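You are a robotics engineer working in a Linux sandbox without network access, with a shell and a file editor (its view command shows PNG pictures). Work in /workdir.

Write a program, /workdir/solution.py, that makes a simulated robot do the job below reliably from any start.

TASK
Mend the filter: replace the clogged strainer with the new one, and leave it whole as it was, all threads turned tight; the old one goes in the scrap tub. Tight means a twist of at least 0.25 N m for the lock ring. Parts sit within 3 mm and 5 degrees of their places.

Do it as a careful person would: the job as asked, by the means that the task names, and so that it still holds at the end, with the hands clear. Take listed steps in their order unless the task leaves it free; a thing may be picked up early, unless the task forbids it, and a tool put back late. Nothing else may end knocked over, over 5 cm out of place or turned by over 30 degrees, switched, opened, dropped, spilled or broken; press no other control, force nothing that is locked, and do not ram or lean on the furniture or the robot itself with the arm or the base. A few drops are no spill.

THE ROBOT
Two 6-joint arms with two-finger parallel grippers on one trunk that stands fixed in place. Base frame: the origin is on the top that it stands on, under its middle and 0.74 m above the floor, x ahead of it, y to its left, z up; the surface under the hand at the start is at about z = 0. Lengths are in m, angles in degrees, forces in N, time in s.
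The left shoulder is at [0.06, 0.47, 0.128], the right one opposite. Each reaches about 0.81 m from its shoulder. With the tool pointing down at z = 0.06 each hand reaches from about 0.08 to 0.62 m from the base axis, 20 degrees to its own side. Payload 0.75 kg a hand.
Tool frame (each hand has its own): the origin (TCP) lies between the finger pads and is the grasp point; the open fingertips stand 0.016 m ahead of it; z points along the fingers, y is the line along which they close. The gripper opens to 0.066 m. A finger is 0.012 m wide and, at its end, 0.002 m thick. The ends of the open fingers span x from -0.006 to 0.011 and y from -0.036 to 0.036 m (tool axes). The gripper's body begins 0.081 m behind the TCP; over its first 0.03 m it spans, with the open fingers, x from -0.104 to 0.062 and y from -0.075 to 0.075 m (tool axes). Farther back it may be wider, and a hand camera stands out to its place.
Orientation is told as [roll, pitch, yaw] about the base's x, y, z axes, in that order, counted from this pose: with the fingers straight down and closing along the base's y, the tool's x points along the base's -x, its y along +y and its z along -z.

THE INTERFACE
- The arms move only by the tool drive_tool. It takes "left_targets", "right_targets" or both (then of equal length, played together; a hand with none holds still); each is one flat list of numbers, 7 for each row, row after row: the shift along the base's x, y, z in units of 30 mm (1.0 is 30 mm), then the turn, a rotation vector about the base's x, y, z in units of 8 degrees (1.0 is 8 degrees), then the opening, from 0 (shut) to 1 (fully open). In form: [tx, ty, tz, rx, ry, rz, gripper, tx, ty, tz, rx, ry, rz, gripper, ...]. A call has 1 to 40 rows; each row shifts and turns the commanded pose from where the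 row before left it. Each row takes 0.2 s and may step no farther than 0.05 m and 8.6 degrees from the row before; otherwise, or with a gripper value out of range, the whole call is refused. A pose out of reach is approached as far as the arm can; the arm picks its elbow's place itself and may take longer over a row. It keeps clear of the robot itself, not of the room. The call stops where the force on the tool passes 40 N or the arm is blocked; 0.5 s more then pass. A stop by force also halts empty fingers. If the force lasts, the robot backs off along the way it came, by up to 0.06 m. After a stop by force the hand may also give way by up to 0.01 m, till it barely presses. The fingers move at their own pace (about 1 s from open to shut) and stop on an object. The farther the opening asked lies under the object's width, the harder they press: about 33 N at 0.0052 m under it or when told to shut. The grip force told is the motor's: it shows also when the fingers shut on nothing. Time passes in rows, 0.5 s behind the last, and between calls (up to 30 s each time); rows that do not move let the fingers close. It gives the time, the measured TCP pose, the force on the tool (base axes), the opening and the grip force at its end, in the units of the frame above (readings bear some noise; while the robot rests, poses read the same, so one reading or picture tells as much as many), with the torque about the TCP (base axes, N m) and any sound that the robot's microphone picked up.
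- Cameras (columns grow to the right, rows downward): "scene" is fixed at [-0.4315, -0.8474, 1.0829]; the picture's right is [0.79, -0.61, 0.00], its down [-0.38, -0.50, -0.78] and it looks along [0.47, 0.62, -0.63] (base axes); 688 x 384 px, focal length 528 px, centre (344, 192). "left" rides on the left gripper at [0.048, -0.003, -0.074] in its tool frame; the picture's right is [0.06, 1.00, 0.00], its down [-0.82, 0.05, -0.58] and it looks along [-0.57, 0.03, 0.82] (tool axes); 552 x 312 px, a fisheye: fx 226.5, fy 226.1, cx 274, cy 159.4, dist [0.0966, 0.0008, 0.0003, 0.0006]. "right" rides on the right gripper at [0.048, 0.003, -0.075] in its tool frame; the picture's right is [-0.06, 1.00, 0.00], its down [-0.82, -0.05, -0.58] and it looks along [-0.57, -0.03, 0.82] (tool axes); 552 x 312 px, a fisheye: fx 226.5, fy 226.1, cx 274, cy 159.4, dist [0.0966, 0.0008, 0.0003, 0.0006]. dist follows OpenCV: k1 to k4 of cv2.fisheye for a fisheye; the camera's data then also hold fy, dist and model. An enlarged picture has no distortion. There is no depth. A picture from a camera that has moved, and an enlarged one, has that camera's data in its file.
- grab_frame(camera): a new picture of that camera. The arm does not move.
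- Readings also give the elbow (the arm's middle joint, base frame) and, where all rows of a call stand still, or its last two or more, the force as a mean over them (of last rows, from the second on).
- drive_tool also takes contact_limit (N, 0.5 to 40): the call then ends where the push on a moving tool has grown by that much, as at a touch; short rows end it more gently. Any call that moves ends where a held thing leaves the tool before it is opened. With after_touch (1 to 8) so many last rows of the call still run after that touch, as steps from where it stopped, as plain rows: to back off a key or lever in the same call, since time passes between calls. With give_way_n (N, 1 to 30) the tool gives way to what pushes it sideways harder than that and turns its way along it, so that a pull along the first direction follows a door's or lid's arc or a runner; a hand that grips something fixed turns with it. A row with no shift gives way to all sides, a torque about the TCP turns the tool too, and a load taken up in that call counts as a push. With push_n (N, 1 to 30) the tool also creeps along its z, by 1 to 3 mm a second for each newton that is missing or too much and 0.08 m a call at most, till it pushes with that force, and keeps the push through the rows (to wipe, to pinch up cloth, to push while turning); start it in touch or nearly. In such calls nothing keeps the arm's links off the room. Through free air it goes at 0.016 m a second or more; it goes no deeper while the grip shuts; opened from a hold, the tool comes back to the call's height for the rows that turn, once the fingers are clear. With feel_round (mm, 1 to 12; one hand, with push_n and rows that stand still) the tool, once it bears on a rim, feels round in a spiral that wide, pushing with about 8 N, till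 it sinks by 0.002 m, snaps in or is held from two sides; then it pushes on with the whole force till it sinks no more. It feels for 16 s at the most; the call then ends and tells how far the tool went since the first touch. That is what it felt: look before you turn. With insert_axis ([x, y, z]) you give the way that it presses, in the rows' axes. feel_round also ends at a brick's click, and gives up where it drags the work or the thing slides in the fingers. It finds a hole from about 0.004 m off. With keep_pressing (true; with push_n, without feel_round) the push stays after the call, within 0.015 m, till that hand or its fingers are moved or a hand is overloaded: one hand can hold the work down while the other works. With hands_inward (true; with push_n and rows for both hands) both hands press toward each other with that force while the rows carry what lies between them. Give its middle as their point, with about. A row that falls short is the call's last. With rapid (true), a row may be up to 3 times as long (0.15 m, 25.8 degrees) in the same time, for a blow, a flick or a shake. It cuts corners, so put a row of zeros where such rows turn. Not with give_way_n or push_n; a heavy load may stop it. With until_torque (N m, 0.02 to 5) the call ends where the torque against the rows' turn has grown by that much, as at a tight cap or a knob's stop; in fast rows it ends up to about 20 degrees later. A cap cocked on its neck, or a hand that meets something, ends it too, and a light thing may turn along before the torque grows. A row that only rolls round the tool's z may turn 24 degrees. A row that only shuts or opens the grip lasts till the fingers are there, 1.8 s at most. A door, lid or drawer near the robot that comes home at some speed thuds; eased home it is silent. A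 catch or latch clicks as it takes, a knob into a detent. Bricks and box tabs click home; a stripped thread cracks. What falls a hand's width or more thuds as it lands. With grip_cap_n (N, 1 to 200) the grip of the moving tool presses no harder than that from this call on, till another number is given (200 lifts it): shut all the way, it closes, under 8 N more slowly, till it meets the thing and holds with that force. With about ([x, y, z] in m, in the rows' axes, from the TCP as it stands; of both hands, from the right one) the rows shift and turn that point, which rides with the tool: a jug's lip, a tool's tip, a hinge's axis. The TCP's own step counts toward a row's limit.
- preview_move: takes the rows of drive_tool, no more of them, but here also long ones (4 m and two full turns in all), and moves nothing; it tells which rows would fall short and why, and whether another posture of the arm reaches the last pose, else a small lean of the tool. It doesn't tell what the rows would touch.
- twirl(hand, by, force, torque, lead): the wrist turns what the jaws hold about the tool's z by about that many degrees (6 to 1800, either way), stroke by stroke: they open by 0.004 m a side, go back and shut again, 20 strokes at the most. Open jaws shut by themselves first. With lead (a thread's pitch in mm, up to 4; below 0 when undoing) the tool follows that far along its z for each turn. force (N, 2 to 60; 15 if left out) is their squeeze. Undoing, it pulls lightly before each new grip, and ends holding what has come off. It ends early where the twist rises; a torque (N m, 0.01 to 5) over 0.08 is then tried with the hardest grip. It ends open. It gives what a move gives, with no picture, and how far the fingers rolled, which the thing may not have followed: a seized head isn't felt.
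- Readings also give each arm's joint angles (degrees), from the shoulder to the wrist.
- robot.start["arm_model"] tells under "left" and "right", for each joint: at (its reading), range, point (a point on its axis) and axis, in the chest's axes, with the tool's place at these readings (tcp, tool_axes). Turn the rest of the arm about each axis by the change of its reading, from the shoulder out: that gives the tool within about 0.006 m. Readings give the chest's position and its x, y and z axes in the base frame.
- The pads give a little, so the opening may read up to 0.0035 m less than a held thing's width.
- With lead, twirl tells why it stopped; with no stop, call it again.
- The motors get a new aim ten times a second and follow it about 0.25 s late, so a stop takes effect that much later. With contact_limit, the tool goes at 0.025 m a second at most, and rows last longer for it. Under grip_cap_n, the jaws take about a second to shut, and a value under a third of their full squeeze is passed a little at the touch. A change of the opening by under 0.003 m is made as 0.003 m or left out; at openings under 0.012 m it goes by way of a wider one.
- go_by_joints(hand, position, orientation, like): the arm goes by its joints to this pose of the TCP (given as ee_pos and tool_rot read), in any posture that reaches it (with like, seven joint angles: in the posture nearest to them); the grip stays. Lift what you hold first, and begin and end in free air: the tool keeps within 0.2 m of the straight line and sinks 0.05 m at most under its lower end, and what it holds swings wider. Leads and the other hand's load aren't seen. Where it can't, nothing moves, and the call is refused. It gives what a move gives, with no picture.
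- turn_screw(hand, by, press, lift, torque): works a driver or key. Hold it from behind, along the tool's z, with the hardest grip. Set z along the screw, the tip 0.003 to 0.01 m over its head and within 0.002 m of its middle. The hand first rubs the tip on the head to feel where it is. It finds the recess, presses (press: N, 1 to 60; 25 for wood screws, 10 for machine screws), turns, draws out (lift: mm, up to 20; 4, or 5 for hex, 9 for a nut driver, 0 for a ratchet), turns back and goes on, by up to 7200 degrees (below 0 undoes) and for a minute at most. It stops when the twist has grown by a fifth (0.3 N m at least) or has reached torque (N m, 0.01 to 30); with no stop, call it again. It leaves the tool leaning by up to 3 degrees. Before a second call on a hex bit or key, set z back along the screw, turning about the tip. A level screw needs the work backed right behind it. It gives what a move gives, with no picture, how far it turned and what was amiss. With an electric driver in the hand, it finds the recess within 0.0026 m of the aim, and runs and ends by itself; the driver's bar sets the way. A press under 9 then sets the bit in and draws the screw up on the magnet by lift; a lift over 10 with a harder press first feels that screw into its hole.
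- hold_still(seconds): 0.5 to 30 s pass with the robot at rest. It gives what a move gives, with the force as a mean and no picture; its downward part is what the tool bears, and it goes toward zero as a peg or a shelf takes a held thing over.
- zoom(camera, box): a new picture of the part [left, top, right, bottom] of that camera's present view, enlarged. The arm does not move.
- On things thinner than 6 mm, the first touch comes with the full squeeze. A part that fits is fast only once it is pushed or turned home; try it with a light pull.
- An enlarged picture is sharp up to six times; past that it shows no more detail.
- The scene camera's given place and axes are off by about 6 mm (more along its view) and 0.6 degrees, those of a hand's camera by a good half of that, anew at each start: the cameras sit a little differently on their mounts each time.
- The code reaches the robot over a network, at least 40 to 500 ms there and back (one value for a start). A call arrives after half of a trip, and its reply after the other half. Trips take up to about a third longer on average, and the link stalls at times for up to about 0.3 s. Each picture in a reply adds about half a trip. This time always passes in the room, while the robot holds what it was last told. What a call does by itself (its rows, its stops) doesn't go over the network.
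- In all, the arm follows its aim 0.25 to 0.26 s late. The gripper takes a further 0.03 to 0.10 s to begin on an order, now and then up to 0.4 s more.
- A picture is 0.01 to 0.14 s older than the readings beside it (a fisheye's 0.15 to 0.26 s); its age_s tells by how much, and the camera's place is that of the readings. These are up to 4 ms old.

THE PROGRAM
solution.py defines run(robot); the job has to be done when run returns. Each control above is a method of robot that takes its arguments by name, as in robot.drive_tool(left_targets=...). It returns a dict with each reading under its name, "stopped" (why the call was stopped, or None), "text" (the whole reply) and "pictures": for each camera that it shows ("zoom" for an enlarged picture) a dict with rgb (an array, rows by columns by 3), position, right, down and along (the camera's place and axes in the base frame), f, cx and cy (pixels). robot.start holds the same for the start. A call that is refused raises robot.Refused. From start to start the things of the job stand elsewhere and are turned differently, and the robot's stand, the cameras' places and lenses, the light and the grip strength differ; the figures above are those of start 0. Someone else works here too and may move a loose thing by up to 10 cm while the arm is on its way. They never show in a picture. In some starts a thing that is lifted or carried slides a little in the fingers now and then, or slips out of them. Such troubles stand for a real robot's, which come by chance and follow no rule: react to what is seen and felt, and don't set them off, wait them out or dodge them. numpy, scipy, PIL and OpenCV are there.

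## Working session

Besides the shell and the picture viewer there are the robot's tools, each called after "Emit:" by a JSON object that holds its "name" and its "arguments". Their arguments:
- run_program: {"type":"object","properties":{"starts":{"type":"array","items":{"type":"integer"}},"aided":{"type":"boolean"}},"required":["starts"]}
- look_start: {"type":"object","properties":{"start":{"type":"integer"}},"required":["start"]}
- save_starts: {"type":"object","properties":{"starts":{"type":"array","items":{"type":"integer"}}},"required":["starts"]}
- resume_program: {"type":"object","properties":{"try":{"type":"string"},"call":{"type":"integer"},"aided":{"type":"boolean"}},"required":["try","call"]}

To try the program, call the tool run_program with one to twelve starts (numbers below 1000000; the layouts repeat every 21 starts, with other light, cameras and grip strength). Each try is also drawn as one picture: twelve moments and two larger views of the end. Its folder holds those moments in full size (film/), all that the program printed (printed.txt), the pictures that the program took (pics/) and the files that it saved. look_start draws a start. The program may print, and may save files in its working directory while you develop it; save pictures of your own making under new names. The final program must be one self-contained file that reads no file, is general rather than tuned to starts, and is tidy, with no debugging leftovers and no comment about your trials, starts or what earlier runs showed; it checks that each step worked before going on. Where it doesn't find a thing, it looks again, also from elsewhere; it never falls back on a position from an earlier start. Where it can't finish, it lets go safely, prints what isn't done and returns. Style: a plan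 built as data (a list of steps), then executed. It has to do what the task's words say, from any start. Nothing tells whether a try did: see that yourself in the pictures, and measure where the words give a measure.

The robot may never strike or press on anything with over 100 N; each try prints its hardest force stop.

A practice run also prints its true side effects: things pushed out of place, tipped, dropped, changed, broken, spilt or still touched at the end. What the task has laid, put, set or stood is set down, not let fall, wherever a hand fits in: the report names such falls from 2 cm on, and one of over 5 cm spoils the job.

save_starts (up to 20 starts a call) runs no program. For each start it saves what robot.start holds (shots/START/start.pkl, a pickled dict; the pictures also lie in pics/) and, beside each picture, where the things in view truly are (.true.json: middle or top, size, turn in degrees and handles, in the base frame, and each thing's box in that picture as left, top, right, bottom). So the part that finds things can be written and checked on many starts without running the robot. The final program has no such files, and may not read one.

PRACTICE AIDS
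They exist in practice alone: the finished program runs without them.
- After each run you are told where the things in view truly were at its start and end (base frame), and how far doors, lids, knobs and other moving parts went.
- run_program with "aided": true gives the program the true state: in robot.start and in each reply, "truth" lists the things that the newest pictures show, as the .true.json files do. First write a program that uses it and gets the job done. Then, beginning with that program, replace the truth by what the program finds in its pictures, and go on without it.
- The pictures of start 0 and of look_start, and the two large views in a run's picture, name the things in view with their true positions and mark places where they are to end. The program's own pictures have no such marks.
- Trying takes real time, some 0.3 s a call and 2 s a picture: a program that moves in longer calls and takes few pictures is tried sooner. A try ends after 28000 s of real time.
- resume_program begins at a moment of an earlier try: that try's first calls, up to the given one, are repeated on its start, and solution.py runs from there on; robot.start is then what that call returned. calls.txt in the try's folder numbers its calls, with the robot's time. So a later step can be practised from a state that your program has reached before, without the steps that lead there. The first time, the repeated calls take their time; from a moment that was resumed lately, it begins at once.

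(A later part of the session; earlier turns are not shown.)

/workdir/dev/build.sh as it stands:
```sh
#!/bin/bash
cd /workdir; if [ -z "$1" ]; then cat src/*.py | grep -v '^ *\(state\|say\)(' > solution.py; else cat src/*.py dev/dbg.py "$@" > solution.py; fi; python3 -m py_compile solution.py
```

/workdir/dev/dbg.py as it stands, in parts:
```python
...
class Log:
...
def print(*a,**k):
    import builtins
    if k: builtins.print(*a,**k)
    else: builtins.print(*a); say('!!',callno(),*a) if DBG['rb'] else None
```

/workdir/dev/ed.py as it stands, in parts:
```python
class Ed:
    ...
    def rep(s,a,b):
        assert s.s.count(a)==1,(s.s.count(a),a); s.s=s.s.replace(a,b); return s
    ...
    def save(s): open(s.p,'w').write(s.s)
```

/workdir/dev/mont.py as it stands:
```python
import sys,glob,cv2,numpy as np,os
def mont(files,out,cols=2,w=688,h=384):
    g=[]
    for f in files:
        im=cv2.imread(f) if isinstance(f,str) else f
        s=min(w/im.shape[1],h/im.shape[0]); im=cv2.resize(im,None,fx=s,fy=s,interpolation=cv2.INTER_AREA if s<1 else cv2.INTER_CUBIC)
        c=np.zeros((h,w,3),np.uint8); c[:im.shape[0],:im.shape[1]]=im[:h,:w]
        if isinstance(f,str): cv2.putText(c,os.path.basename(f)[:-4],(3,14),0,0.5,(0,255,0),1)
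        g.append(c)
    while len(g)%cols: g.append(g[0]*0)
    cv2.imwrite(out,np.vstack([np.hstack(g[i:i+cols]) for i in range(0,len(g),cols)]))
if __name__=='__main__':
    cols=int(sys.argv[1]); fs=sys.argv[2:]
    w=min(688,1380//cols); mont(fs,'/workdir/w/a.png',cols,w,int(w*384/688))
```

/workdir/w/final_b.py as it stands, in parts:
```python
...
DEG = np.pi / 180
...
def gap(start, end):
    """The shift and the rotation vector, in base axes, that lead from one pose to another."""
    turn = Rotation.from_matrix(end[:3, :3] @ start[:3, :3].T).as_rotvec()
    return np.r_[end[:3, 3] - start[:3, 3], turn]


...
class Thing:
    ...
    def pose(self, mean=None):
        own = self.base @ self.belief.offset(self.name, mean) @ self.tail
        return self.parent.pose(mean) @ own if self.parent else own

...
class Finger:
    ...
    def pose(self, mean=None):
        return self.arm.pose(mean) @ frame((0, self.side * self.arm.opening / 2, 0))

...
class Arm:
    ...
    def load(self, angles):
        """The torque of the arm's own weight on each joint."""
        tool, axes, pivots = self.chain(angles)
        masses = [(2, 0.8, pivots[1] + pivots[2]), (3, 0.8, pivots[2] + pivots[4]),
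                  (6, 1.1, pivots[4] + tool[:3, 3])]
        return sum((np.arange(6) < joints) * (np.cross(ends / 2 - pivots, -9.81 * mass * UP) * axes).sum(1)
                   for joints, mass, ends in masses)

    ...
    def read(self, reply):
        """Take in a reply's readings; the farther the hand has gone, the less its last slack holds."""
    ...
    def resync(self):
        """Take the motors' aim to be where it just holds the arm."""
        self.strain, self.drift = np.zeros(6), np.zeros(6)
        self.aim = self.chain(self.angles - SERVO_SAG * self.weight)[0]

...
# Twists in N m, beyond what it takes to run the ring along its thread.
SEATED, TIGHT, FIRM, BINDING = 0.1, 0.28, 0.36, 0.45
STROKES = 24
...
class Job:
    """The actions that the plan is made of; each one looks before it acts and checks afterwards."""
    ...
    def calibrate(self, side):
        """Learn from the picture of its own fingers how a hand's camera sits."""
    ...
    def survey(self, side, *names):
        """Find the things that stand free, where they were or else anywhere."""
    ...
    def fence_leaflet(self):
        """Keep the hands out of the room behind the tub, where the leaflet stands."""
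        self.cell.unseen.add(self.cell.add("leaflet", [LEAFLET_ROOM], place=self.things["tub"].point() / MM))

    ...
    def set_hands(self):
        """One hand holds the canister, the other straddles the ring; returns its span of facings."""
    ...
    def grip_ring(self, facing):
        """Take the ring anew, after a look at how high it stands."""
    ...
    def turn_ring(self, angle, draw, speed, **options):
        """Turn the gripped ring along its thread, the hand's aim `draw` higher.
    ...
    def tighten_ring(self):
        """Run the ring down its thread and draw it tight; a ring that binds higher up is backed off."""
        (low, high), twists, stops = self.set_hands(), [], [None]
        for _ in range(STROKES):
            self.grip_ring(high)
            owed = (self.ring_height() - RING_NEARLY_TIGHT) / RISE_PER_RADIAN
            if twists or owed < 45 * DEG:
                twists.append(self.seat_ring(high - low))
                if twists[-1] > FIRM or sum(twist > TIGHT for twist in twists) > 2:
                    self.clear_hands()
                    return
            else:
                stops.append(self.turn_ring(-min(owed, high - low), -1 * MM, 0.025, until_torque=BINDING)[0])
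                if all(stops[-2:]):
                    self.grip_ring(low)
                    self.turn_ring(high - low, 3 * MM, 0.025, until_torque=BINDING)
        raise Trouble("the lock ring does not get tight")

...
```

View /workdir/w/a.png

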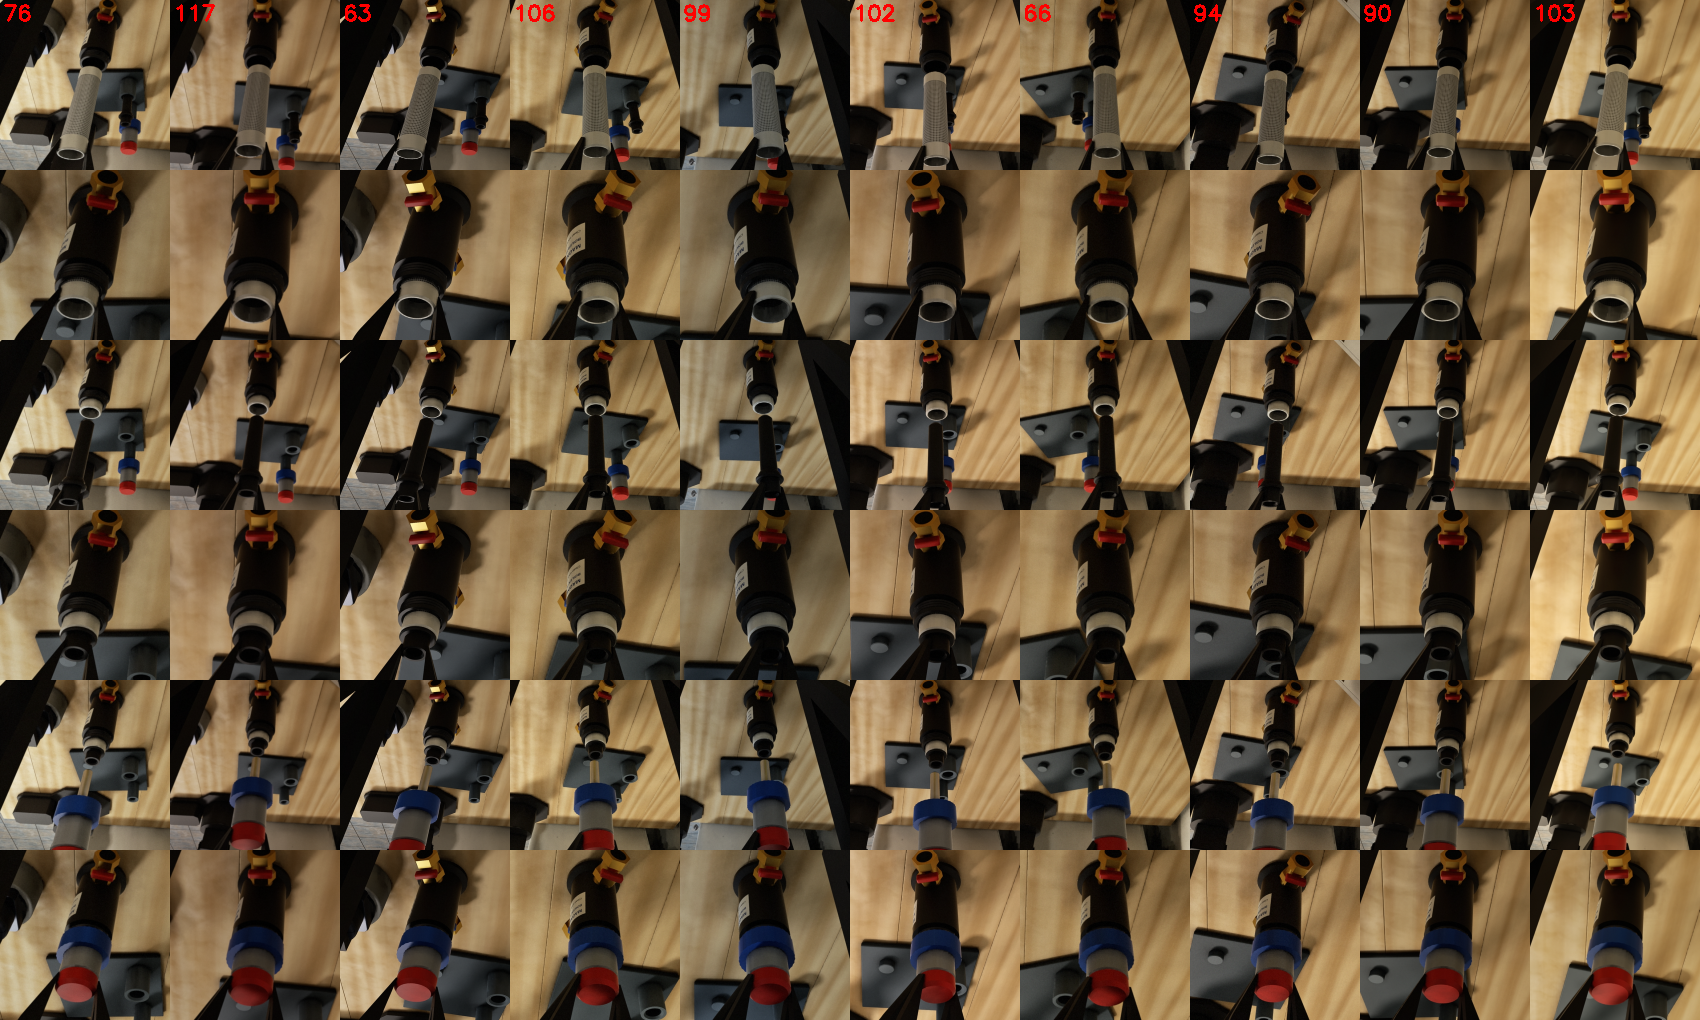

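```bash
cd /workdir; sed -n '/^def run/,$p' runs/044*/solution.py | tail -22; sed -n '176,200p' runs/056_start117/calls.txt; python3 - <<'E'
import glob,os,sys
sys.path.insert(0,'dev')
from mont import mont
calls=[l.split() for l in open('runs/056_start117/calls.txt')]
shots=[int(c[0]) for c in calls if c[-1] in('zoom','grab_frame')]
fs=sorted(glob.glob('runs/056_start117/pics/*.png'),key=lambda f:(int(os.path.basename(f).split('_')[0])))[3:]
print(len(shots),len(fs))
k=[i for i,c in enumerate(shots) if 178<=c<=215]; print([shots[i] for i in k])
mont([fs[i] for i in k][:9],'w/a.png',3,440,440)
E
```

```text
    return r
Arm.call=_c

TRUE={'lid':('filter lid',19.5),'sheath':('magnet sheath',55),'old strainer':('clogged strainer',60),'new strainer':('strainer',60),'canister':('filter canister',58),'board':('service board',27),'tub':('scrap tub',25)}
def relative(part,holder):
    T=DBG['rb'].truth; head=holder.lineage()[-1]
    if TRUE[part.name][0] in T and TRUE[head.name][0] in T:
        a,b=(np.array(T[TRUE[t.name][0]]['centre']) for t in(part,head)); e=part.point(TRUE[part.name][1]*MM)-head.point(TRUE[head.name][1]*MM)
        say('      est-true',((e-(a-b))/MM).round(1),'tilt',T[TRUE[part.name][0]]['tilt'],round(float(np.degrees(np.arccos(part.pose()[2,2]))),1))
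def print(*a,**k):
    import builtins
    if k: builtins.print(*a,**k)
    else: builtins.print(*a); say('!!',callno(),*a) if DBG['rb'] else None
def run(robot):
    rb=Log(robot); DBG['rb']=rb
    J,_=restore(rb,43,639,52); L=J.left
    low,high=J.set_hands(); J.grip_ring((low+high)/2); a0=L.pose()
    print('idle',L.torque[2],J.right.torque[2],np.median(J.running_torques))
    for i in range(16):
        J.turn_ring(1.5*DEG,0.0,0.015); rb.grab_frame(camera='scene'); T=rb.truth
        print(f"hand {gap(a0,L.pose())[5]/DEG:.1f} L {L.torque[2]:.2f} R {J.right.torque[2]:.2f} ring {T['lock ring']['yaw']:.0f} can {T['filter canister']['yaw']:.0f}")
    rb.save()
176 350.4 s drive_tool
177 350.6 s zoom
178 351.2 s zoom
179 352.5 s preview_move
180 355.3 s drive_tool
181 355.5 s zoom
182 357.6 s drive_tool
183 358.4 s preview_move
184 363.5 s drive_tool
185 363.7 s zoom
186 366.8 s hold_still
187 367.7 s drive_tool
188 368.8 s drive_tool
189 370.5 s hold_still
190 370.7 s preview_move
191 373.8 s drive_tool
192 373.9 s preview_move
193 376.4 s drive_tool
194 376.6 s zoom
195 379.8 s drive_tool
196 380.0 s zoom
197 380.4 s preview_move
198 382.9 s drive_tool
199 383.0 s preview_move
200 385.9 s drive_tool
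140 140
[178, 181, 185, 194, 196, 201, 207, 209, 211, 213, 215]
```

View /workdir/w/a.png

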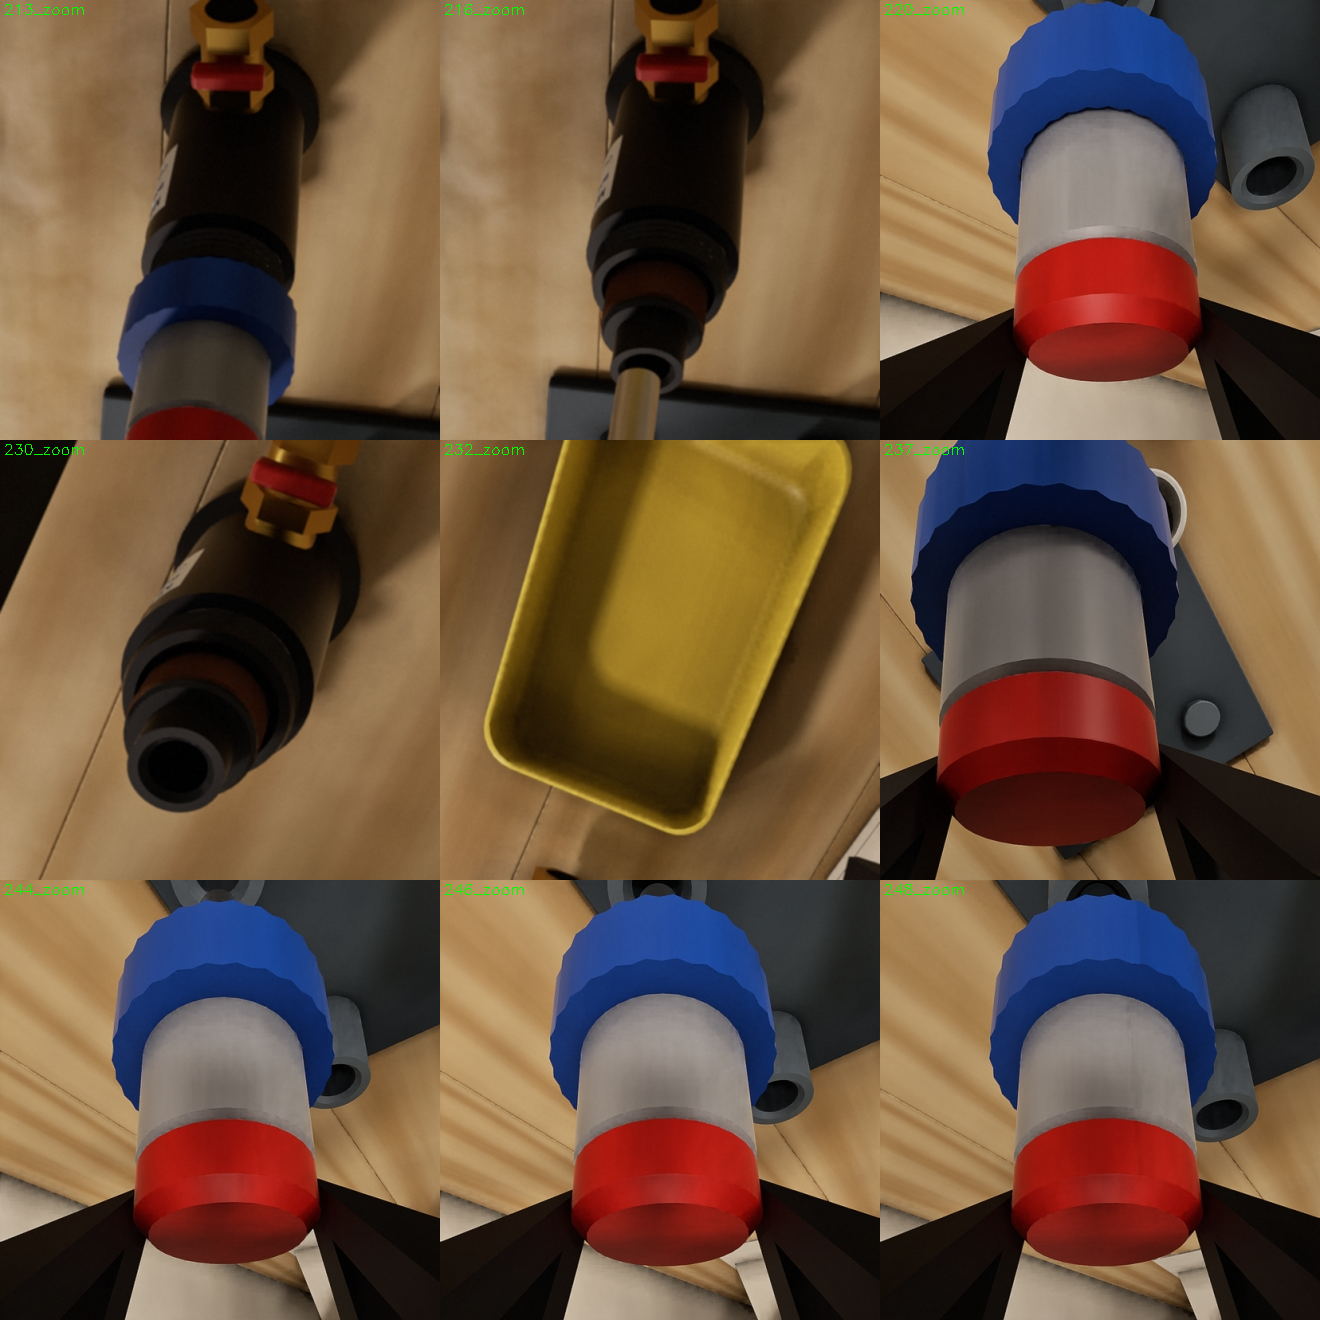

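Emit:
{"name": "save_starts", "arguments": {"starts": [117,90]}}

```text
shots/117: start.pkl, pics/000_scene.true.json, pics/000_right.true.json, pics/000_left.true.json
shots/90: start.pkl, pics/000_scene.true.json, pics/000_right.true.json, pics/000_left.true.json
```

```bash
cd /workdir; cat > dev/e24.py <<'E'
START=117
def run(robot):
    rb=Log(robot); DBG['rb']=rb
    now=rb.start; rb.start=pickle.load(open(f'/workdir/shots/{START}/start.pkl','rb'))
    J=Job(rb); L=J.left
    for a in J.cell.arms.values(): a.told=None; a.read(now); a.resync()
    J.calibrate('right'); J.survey('right','board'); J.calibrate('left'); J.survey('left','canister','tub'); J.fence_leaflet()
    low,high=J.set_hands(); J.grip_ring((low+high)/2); a0=L.pose()
    print('idle',L.torque[2],J.right.torque[2])
    for i in range(14):
        J.turn_ring(1.2*DEG,0.0,0.015); rb.grab_frame(camera='scene'); T=rb.truth
        print(f"hand {gap(a0,L.pose())[5]/DEG:.1f} L {L.torque[2]:.2f} R {J.right.torque[2]:.2f} ring {T['lock ring']['yaw']:.0f} can {T['filter canister']['yaw']:.0f}")
E
dev/build.sh dev/e24.py
```

```text
(no output)
```

Emit:
{"name": "resume_program", "arguments": {"try": "056_start117", "call": 535, "aided": true}}

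```text
start 117: the program ran to its end; ended at 1061 s after 88 calls; force stops 0; side effects: mf pot is still touched; mf ring is still touched; picture: runs/058_start117/film.png
truly, at the start (base frame, m): filter canister middle [0.186, 0.079, 0.058], turned -86.0 degrees; strainer middle [0.032, -0.245, 0.019], turned -93.0 degrees; filter lid middle [0.186, 0.079, 0.136], turned -86.0 degrees; lock ring middle [0.186, 0.079, 0.112], turned -86.0 degrees; red magnet middle [0.186, 0.079, 0.111], turned -86.0 degrees; scrap tub top [0.163, 0.283, 0.004], turned -85.0 degrees; leaflet middle [0.425, 0.358, 0.133], turned -96.0 degrees; scrap tub middle [0.163, 0.283, 0.025], turned -85.0 degrees; service board middle [0.217, -0.235, 0.027], turned -92.0 degrees; plug middle [0.592, -0.66, 0.134], turned -90.0 degrees
truly, at the end (base frame, m): filter canister middle [0.186, 0.081, 0.058], turned -86.0 degrees; filter lid middle [0.186, 0.082, 0.136], turned -62.0 degrees; lock ring middle [0.186, 0.081, 0.113], turned -5.0 degrees; red magnet middle [0.186, 0.081, 0.112], turned -62.0 degrees; clogged strainer middle [0.17, 0.3, 0.023], turned -175.0 degrees; scrap tub top [0.163, 0.283, 0.004], turned -85.0 degrees; scrap tub middle [0.163, 0.283, 0.025], turned -85.0 degrees; service board middle [0.217, -0.235, 0.027], turned -92.0 degrees; leaflet middle [0.425, 0.358, 0.133], turned -96.0 degrees
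idle -0.08 0.13
hand 1.0 L -0.28 R 0.24 ring -23 can -86
hand 1.7 L -0.24 R 0.25 ring -23 can -86
hand 2.6 L -0.26 R 0.17 ring -22 can -86
hand 3.9 L -0.15 R 0.08 ring -20 can -86
hand 5.2 L -0.08 R 0.02 ring -19 can -86
hand 6.7 L -0.09 R 0.03 ring -17 can -86
hand 8.2 L -0.06 R 0.00 ring -16 can -86
hand 9.7 L -0.09 R 0.08 ring -14 can -86
hand 11.3 L -0.10 R 0.09 ring -13 can -86
hand 12.9 L -0.12 R 0.11 ring -11 can -86
hand 14.3 L -0.07 R 0.07 ring -9 can -86
hand 15.8 L -0.10 R 0.06 ring -8 can -86
hand 17.1 L -0.10 R 0.06 ring -7 can -86
hand 18.3 L -0.10 R 0.05 ring -5 can -86
```

```bash
cd /workdir; cp w/final_b.py solution.py; cat runs/044*/printed.txt; grep -n "gripped\|turned" runs/043_start52/out.txt | tail -16 | cut -c1-190; echo; grep "gripped\|turned" runs/055_start96/out.txt | tail -22 | cut -c1-190; tail -45 runs/056_start117/calls.txt | tr '\n' ';'
```

```text
idle 0.01 0.01 0.08499999999999999
hand 0.6 L -0.40 R 0.36 ring -69 can -105
hand 1.2 L -0.33 R 0.31 ring -68 can -105
hand 2.2 L -0.30 R 0.25 ring -67 can -105
hand 3.1 L -0.20 R 0.21 ring -67 can -105
hand 4.1 L -0.18 R 0.15 ring -66 can -105
hand 5.3 L -0.12 R 0.07 ring -64 can -105
hand 6.4 L -0.07 R 0.05 ring -63 can -106
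hand 7.6 L -0.08 R 0.07 ring -62 can -106
hand 8.8 L -0.09 R 0.02 ring -61 can -106
hand 9.9 L -0.08 R 0.04 ring -60 can -106
hand 11.0 L -0.08 R 0.03 ring -59 can -106
hand 12.0 L -0.11 R 0.02 ring -58 can -106
hand 13.0 L -0.08 R 0.02 ring -57 can -106
hand 14.0 L -0.11 R 0.04 ring -56 can -106
hand 15.1 L -0.09 R 0.02 ring -55 can -106
hand 16.1 L -0.10 R 0.00 ring -54 can -106
446:[609] gripped, ring 104.3 left p [214.8  -9.6 124.9] miss [0.6 1.7 0.6] [-0.5  0.2  0.2] F [ 1.5 -4.3  0. ] T [ 0.06  0.15 -0.04] o 58.0
447:[610] turned -6.1 rose -0.1 twist 0.04 R -0.01 left p [214.2  -9.3 124.8] miss [-0.9  0.5 -0.1] [0.1 0.3 0.2] F [-0.1 -1.7 -4.2] T [0.07 0.2  0.12] o 58.0
448:[611] turned -5.7 rose -0.0 twist 0.05 R 0.02 left p [214.   -9.3 124.8] miss [-0.4  0.1  0. ] [0.2 0.1 0.3] F [-3.9  4.  -1.5] T [-0.08  0.08  0.13] o 58.0
449:[612] turned -5.7 rose 0.1 twist 0.04 R -0.08 left p [214.4  -9.6 124.7] miss [ 0.1 -0.1  0. ] [0.3 0.2 0.3] F [-1.2  1.6 -0.7] T [0.16 0.37 0.12] o 58.0
450:[613] turned -5.7 rose -0.1 twist 0.06 R -0.07 left p [215.   -9.9 124.5] miss [ 0.4 -0.2 -0.2] [0.3 0.3 0.4] F [-2.1  4.6  0.4] T [0.09 0.32 0.14] o 58.0
451:[614] turned -5.5 rose 0.3 twist 0.03 R 0.02 left p [215.5 -10.8 124.8] miss [ 0.3 -0.7  0.3] [0.5 0.1 0.3] F [-2.8  6.5 -0.5] T [-0.28  0.09  0.11] o 58.0
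452:[615] turned -5.6 rose -0.2 twist 0.03 R 0.03 left p [216.2 -11.2 124.5] miss [ 0.5 -0.1 -0.2] [0.5 0.1 0.4] F [-2.7  6.5  0.7] T [-0.45 -0.01  0.11] o 58.0
453:[616] turned -5.5 rose -0.0 twist -0.01 R 0.03 left p [216.8 -12.1 124.6] miss [ 0.4 -0.7  0.1] [0.5 0.1 0.3] F [-3.2  7.3  0.8] T [-0.57 -0.07  0.07] o 58.0
454:[617] turned -5.6 rose 0.1 twist -0.02 R 0.01 left p [217.5 -12.6 124.4] miss [ 0.6 -0.3 -0.1] [0.4 0.1 0.4] F [-2.4  8.1  0.2] T [-0.68 -0.02  0.06] o 58.0
455:[618] turned -5.5 rose -0.3 twist -0.00 R -0.11 left p [217.6 -13.4 124.2] miss [-0.  -0.5 -0.2] [ 0.3 -0.1  0.4] F [-3.   7.1  0.2] T [-0.46  0.18  0.08] o 58.0
456:[619] turned -5.4 rose 0.2 twist 0.01 R -0.09 left p [218.  -14.1 124.5] miss [ 0.3 -0.4  0.3] [ 0.5 -0.2  0.6] F [-1.7  7.7  0.5] T [-0.48  0.18  0.09] o 58.0
457:[620] turned -5.8 rose -0.1 twist 0.02 R -0.1 left p [218.1 -14.8 124.5] miss [ 0.1 -0.4  0. ] [ 0.3 -0.1  0.2] F [-3.   6.7 -0.9] T [-0.51  0.14  0.1 ] o 58.0
458:[621] turned -5.7 rose -0.0 twist -0.01 R -0.16 left p [218.2 -15.4 124.5] miss [ 0.1 -0.3  0. ] [ 0.3 -0.1  0.2] F [-2.5  6.8 -1.1] T [-0.46  0.28  0.07] o 58.0
459:[622] turned -5.8 rose -0.2 twist 0.01 R -0.09 left p [218.  -15.8 124.3] miss [-0.2 -0.1 -0. ] [ 0.2 -0.1  0.3] F [-2.8  7.7 -0.3] T [-0.58  0.28  0.09] o 58.0
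460:[623] turned -5.4 rose -0.1 twist 0.05 R -0.15 left p [217.9 -16.4 124.3] miss [-0.1 -0.3  0. ] [ 0.5 -0.2  0.5] F [-1.2  4.5 -0.5] T [-0.49  0.14  0.13] o 58.0
461:[624] turned -4.9 rose -0.1 twist 0.40 R -0.45 left p [217.6 -17.  124.4] miss [-0.2 -0.2  0.2] [ 0.4 -0.4  1.1] F [-0.6  3.6  1.4] T [-0.18  0.31  0.48] o 58.0

[641] turned -139.2 rose -1.3 twist 0.00 R -0.1 left p [195.4  73.  124. ] miss [ 0.1 -0.9  1. ] [-0.  -0.3  0.8] F [-0.6  4.6 -0.1] T [-0.37  0.49  0.09] o 58.3
[648] gripped, ring 103.5 left p [194.   78.7 123.1] miss [ 0.  -0.1 -0.3] [-0.  -0.1  0. ] F [ 1.6 -4.2  0.2] T [0.07 0.15 0.03] o 58.7
[649] turned -5.1 rose -0.1 twist 0.00 R -0.04 left p [194.2  78.7 123. ] miss [-0.1  0.  -0. ] [-0.1 -0.1  0.8] F [ 0.9 -1.9  0.7] T [0.09 0.32 0.09] o 58.7
[650] turned -5.5 rose -0.1 twist -0.01 R -0.02 left p [194.4  78.7 123. ] miss [-0.1  0.1  0. ] [ 0.1 -0.   0.6] F [-1.2  2.   0.2] T [0.02 0.24 0.08] o 58.7
[651] turned -5.7 rose 0.1 twist -0.03 R -0.05 left p [194.7  78.6 123. ] miss [0.  0.  0.1] [-0.1  0.1  0.3] F [-0.5  1.1  0.1] T [0.17 0.13 0.06] o 58.7
[652] turned -5.3 rose 0.0 twist -0.08 R -0.04 left p [195.2  78.5 123. ] miss [0.3 0.  0.1] [-0.1  0.1  0.6] F [-1.   0.8  1.5] T [0.21 0.2  0.01] o 58.7
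[653] turned -5.7 rose -0.0 twist 0.02 R -0.02 left p [195.6  78.3 123. ] miss [ 0.2 -0.1  0. ] [0.2 0.2 0.3] F [-2.4  5.1  1.2] T [-0.17 -0.14  0.11] o 58.7
[654] turned -5.7 rose -0.2 twist 0.01 R -0.1 left p [195.8  78.1 122.8] miss [-0.  -0.  -0.1] [-0.  -0.   0.4] F [-0.4  1.1  0.9] T [0.2  0.12 0.1 ] o 58.7
[655] turned -5.6 rose -0.1 twist -0.03 R -0.07 left p [196.   78.  122.7] miss [ 0.   0.1 -0.1] [-0.1  0.2  0.4] F [-0.9  0.5 -0.1] T [0.27 0.2  0.06] o 58.7
[656] turned -5.4 rose 0.0 twist -0.03 R -0.07 left p [196.2  77.8 122.7] miss [0.  0.  0.1] [-0.1  0.1  0.6] F [-0.5  0.8  0.6] T [0.24 0.35 0.06] o 58.7
[657] turned -5.7 rose -0.2 twist -0.01 R -0.09 left p [196.2  77.5 122.5] miss [-0.2 -0.1 -0.2] [-0.   0.1  0.3] F [-1.1  0.6 -0.7] T [0.37 0.13 0.08] o 58.7
[658] turned -5.6 rose -0.0 twist 0.00 R 0.01 left p [196.4  77.2 122.5] miss [ 0.1 -0.   0. ] [0.2 0.  0.3] F [-1.4  2.8 -0.3] T [ 0.04 -0.04  0.09] o 58.7
[659] turned -5.5 rose -0.0 twist 0.00 R -0.06 left p [196.6  76.8 122.5] miss [ 0.1 -0.1  0. ] [ 0.1 -0.   0.5] F [-1.8  2.5  0.6] T [-0.31 -0.01  0.09] o 58.7
[660] turned -5.2 rose -0.1 twist 0.00 R -0.1 left p [196.9  76.4 122.5] miss [ 0.2 -0.1  0. ] [0.2 0.  0.8] F [-3.   4.6 -0.1] T [-0.35 -0.03  0.09] o 58.7
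[661] turned -5.5 rose -0.1 twist -0.02 R -0.05 left p [197.3  76.1 122.4] miss [ 0.3 -0.  -0.1] [ 0.2 -0.   0.4] F [-2.6  3.3  0.8] T [-0.28 -0.11  0.07] o 58.7
[662] turned -5.7 rose -0.0 twist -0.03 R -0.08 left p [197.5  75.6 122.5] miss [ 0.1 -0.2  0.1] [ 0.2 -0.1  0.3] F [-1.6  2.8  0.8] T [-0.11 -0.14  0.06] o 58.7
[663] turned -5.4 rose -0.1 twist -0.01 R -0.17 left p [197.6  75.5 122.4] miss [ 0.1  0.2 -0.1] [ 0.2 -0.1  0.6] F [-1.9  3.5 -0.8] T [-0.41  0.08  0.08] o 58.7
[664] turned -5.3 rose -0.1 twist -0.02 R -0.07 left p [197.5  75.2 122.4] miss [-0.1 -0.   0.1] [ 0.1 -0.2  0.7] F [-0.9  2.4 -1. ] T [-0.44  0.11  0.07] o 58.7
[665] turned -5.9 rose 0.2 twist 0.00 R -0.05 left p [197.3  74.4 122.6] miss [-0.1 -0.5  0.2] [ 0.3 -0.2  0.1] F [-1.6  4.  -0.5] T [-0.39 -0.01  0.09] o 58.7
[666] turned -5.2 rose -0.2 twist 0.04 R -0.16 left p [197.3  73.9 122.6] miss [ 0.1 -0.2  0. ] [ 0.2 -0.2  0.8] F [-2.2  5.8  0.7] T [-0.58  0.11  0.13] o 58.7
[667] turned -4.6 rose 0.2 twist 0.34 R -0.34 left p [197.3  73.6 122.9] miss [ 0.1 -0.   0.4] [ 0.2 -0.2  1.4] F [0.5 0.3 1.9] T [0.07 0.09 0.43] o 58.7
[668] turned -0.8 rose 0.0 twist 0.38 R -0.41 left p [197.4  73.4 122.9] miss [ 0.1 -0.1  0. ] [ 0.1 -0.1  1.3] F [-1.3  4.  -0.9] T [-0.48  0.11  0.47] o 58.7
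491 873.5 s drive_tool;492 874.4 s drive_tool;493 874.6 s preview_move;494 880.9 s drive_tool;495 881.1 s zoom;496 884.8 s drive_tool;497 886.4 s drive_tool;498 888.0 s drive_tool;499 889.7 s drive_tool;500 891.4 s drive_tool;501 893.1 s drive_tool;502 894.8 s drive_tool;503 896.5 s drive_tool;504 898.2 s drive_tool;505 899.9 s drive_tool;506 901.5 s drive_tool;507 903.2 s drive_tool;508 904.9 s drive_tool;509 906.6 s drive_tool;510 908.3 s drive_tool;511 910.0 s drive_tool;512 911.6 s drive_tool;513 913.3 s drive_tool;514 915.0 s drive_tool;515 916.7 s drive_tool;516 918.4 s drive_tool;517 920.1 s drive_tool;518 921.3 s drive_tool;519 922.6 s drive_tool;520 923.9 s drive_tool;521 925.0 s drive_tool;522 926.9 s drive_tool;523 928.0 s drive_tool;524 929.8 s drive_tool;525 930.7 s preview_move;526 935.4 s drive_tool;527 937.3 s preview_move;528 941.2 s drive_tool;529 942.8 s go_by_joints;530 943.0 s preview_move;531 947.0 s drive_tool;532 949.3 s drive_tool;533 949.5 s zoom;534 952.6 s drive_tool;535 953.7 s drive_tool;
```

```bash
cd /workdir; python3 - <<'E'
import glob,re
for f in sorted(glob.glob('runs/0[3-5]*/out.txt')):
    t=open(f).read()
    if 'tighten the ring call' not in t: continue
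    t=t[t.index('tighten the ring call'):]
    seq=[]
    for l in t.split('\n'):
        m=re.search(r'turned (\S+) rose \S+ twist (\S+) R (\S+) .* T \[(.*)\]',l)
        if m: seq.append((float(m[1]),float(m[2]),float(m[3]),float(m[4].split()[-1])))
        elif 'gripped' in l: seq.append(None)
    k=[i for i,s in enumerate(seq) if s and s[1]>0.11 and abs(s[0])<8]
    if not k: continue
    base=[s for s in seq[:k[0]] if s and abs(s[0])<8]
    b=(sum(s[1] for s in base[-8:])/max(1,len(base[-8:])),sum(s[2] for s in base[-8:])/max(1,len(base[-8:])))
    print(f[5:-8],'base %.2f %.2f |'%b,' '.join('/' if s is None else f"({-s[0]:.1f} {s[1]:.2f} {-s[2]:.2f})" for s in seq[k[0]:])[-230:])
E
```

```text
032_start27 base -0.02 -0.08 | (5.1 0.12 0.15) (1.2 0.16 0.21) (1.1 0.21 0.27) (1.1 0.26 0.29) (1.0 0.33 0.34) (0.7 0.28 0.31) (1.1 0.31 0.35) / (5.4 0.09 0.20) (4.8 0.45 0.44)
032_start29 base -0.03 -0.03 | (4.8 0.18 0.13) (1.1 0.24 0.27) (1.0 0.27 0.29) (0.9 0.36 0.33) / (4.8 0.35 0.39) (1.0 0.35 0.30) (1.3 0.22 0.30) (1.0 0.43 0.36)
034_start30 base -0.00 -0.05 | (4.9 0.24 0.29) (1.2 0.30 0.30) (1.2 0.38 0.41)
034_start31 base 0.01 -0.10 | (5.2 0.17 0.27) (1.2 0.26 0.36) (1.1 0.32 0.43) (0.9 0.40 0.39)
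034_start34 base 0.02 -0.05 | (1.4 0.23 0.28) (1.3 0.29 0.37) (1.2 0.32 0.42) (1.0 0.42 0.46)
034_start35 base -0.02 -0.03 | (5.1 0.31 0.35) (1.1 0.37 0.38)
034_start49 base -0.02 -0.10 | (4.9 0.29 0.36) (1.1 0.33 0.41) (0.9 0.43 0.45)
034_start57 base -0.01 -0.05 | (5.6 0.13 0.16) (1.4 0.18 0.27) (1.3 0.23 0.28) (1.2 0.27 0.33) (1.2 0.26 0.36) (1.1 0.34 0.39) (1.0 0.41 0.44)
036_start24 base -0.02 -0.12 | (5.0 0.19 0.30) (1.1 0.24 0.36) (0.9 0.38 0.45)
036_start26 base -0.01 -0.08 | (4.9 0.26 0.28) (1.0 0.36 0.43) / (3.5 0.68 0.75)
036_start32 base 0.05 -0.13 | (4.9 0.39 0.41)
036_start40 base -0.00 -0.03 | (5.0 0.33 0.36) (1.3 0.37 0.45)
036_start54 base 0.00 -0.05 | (4.9 0.29 0.38) (0.7 0.32 0.40) (1.0 0.43 0.42)
043_start52 base 0.01 -0.08 | (4.9 0.40 0.45)
043_start70 base -0.02 -0.02 | (5.2 0.21 0.24) (1.4 0.31 0.28) (1.4 0.31 0.34) (1.5 0.29 0.29) (1.6 0.26 0.26) (1.4 0.39 0.37)
045_start45 base -0.01 -0.12 | (4.7 0.47 0.51)
045_start75 base 0.00 -0.05 | (4.6 0.42 0.42)
045_start78 base -0.01 -0.09 | (5.1 0.20 0.27) (1.3 0.25 0.32) (1.2 0.32 0.38) (0.8 0.34 0.46) (1.0 0.43 0.49)
045_start81 base 0.00 -0.01 | (4.8 0.21 0.13) (1.3 0.32 0.25) (1.1 0.43 0.41)
045_start85 base -0.01 -0.10 | (4.9 0.17 0.21) (1.1 0.23 0.24) (1.4 0.27 0.25) (1.1 0.28 0.28) (1.0 0.29 0.29) (1.0 0.33 0.31) (1.0 0.35 0.33) / (4.7 0.51 0.45)
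055_start96 base -0.01 -0.09 | (4.6 0.34 0.34) (0.8 0.38 0.41)
```

```bash
cd /workdir/dev; python3 - <<'E'
from ed import Ed
Ed('6job.py').rep('SEATED, TIGHT, FIRM, BINDING = 0.1, 0.28, 0.36, 0.45','SEATED, TIGHT, FIRM, BINDING = 0.1, 0.32, 0.44, 0.45').rep('''                if twists[-1] > FIRM or sum(twist > TIGHT for twist in twists) > 2:
''','''                if twists[-1] > FIRM or sum(twist > TIGHT for twist in twists) > 2:
                    print(f"The lock ring is drawn tight with {max(twists):.2f} N m.")
''').save()
E
cd ..; dev/build.sh; diff w/final_b.py solution.py; cp solution.py w/final_c.py; awk 'length>110' solution.py | wc -l
```

```text
1178c1178
< SEATED, TIGHT, FIRM, BINDING = 0.1, 0.28, 0.36, 0.45
---
> SEATED, TIGHT, FIRM, BINDING = 0.1, 0.32, 0.44, 0.45
1692a1693
>                     print(f"The lock ring is drawn tight with {max(twists):.2f} N m.")
0
```

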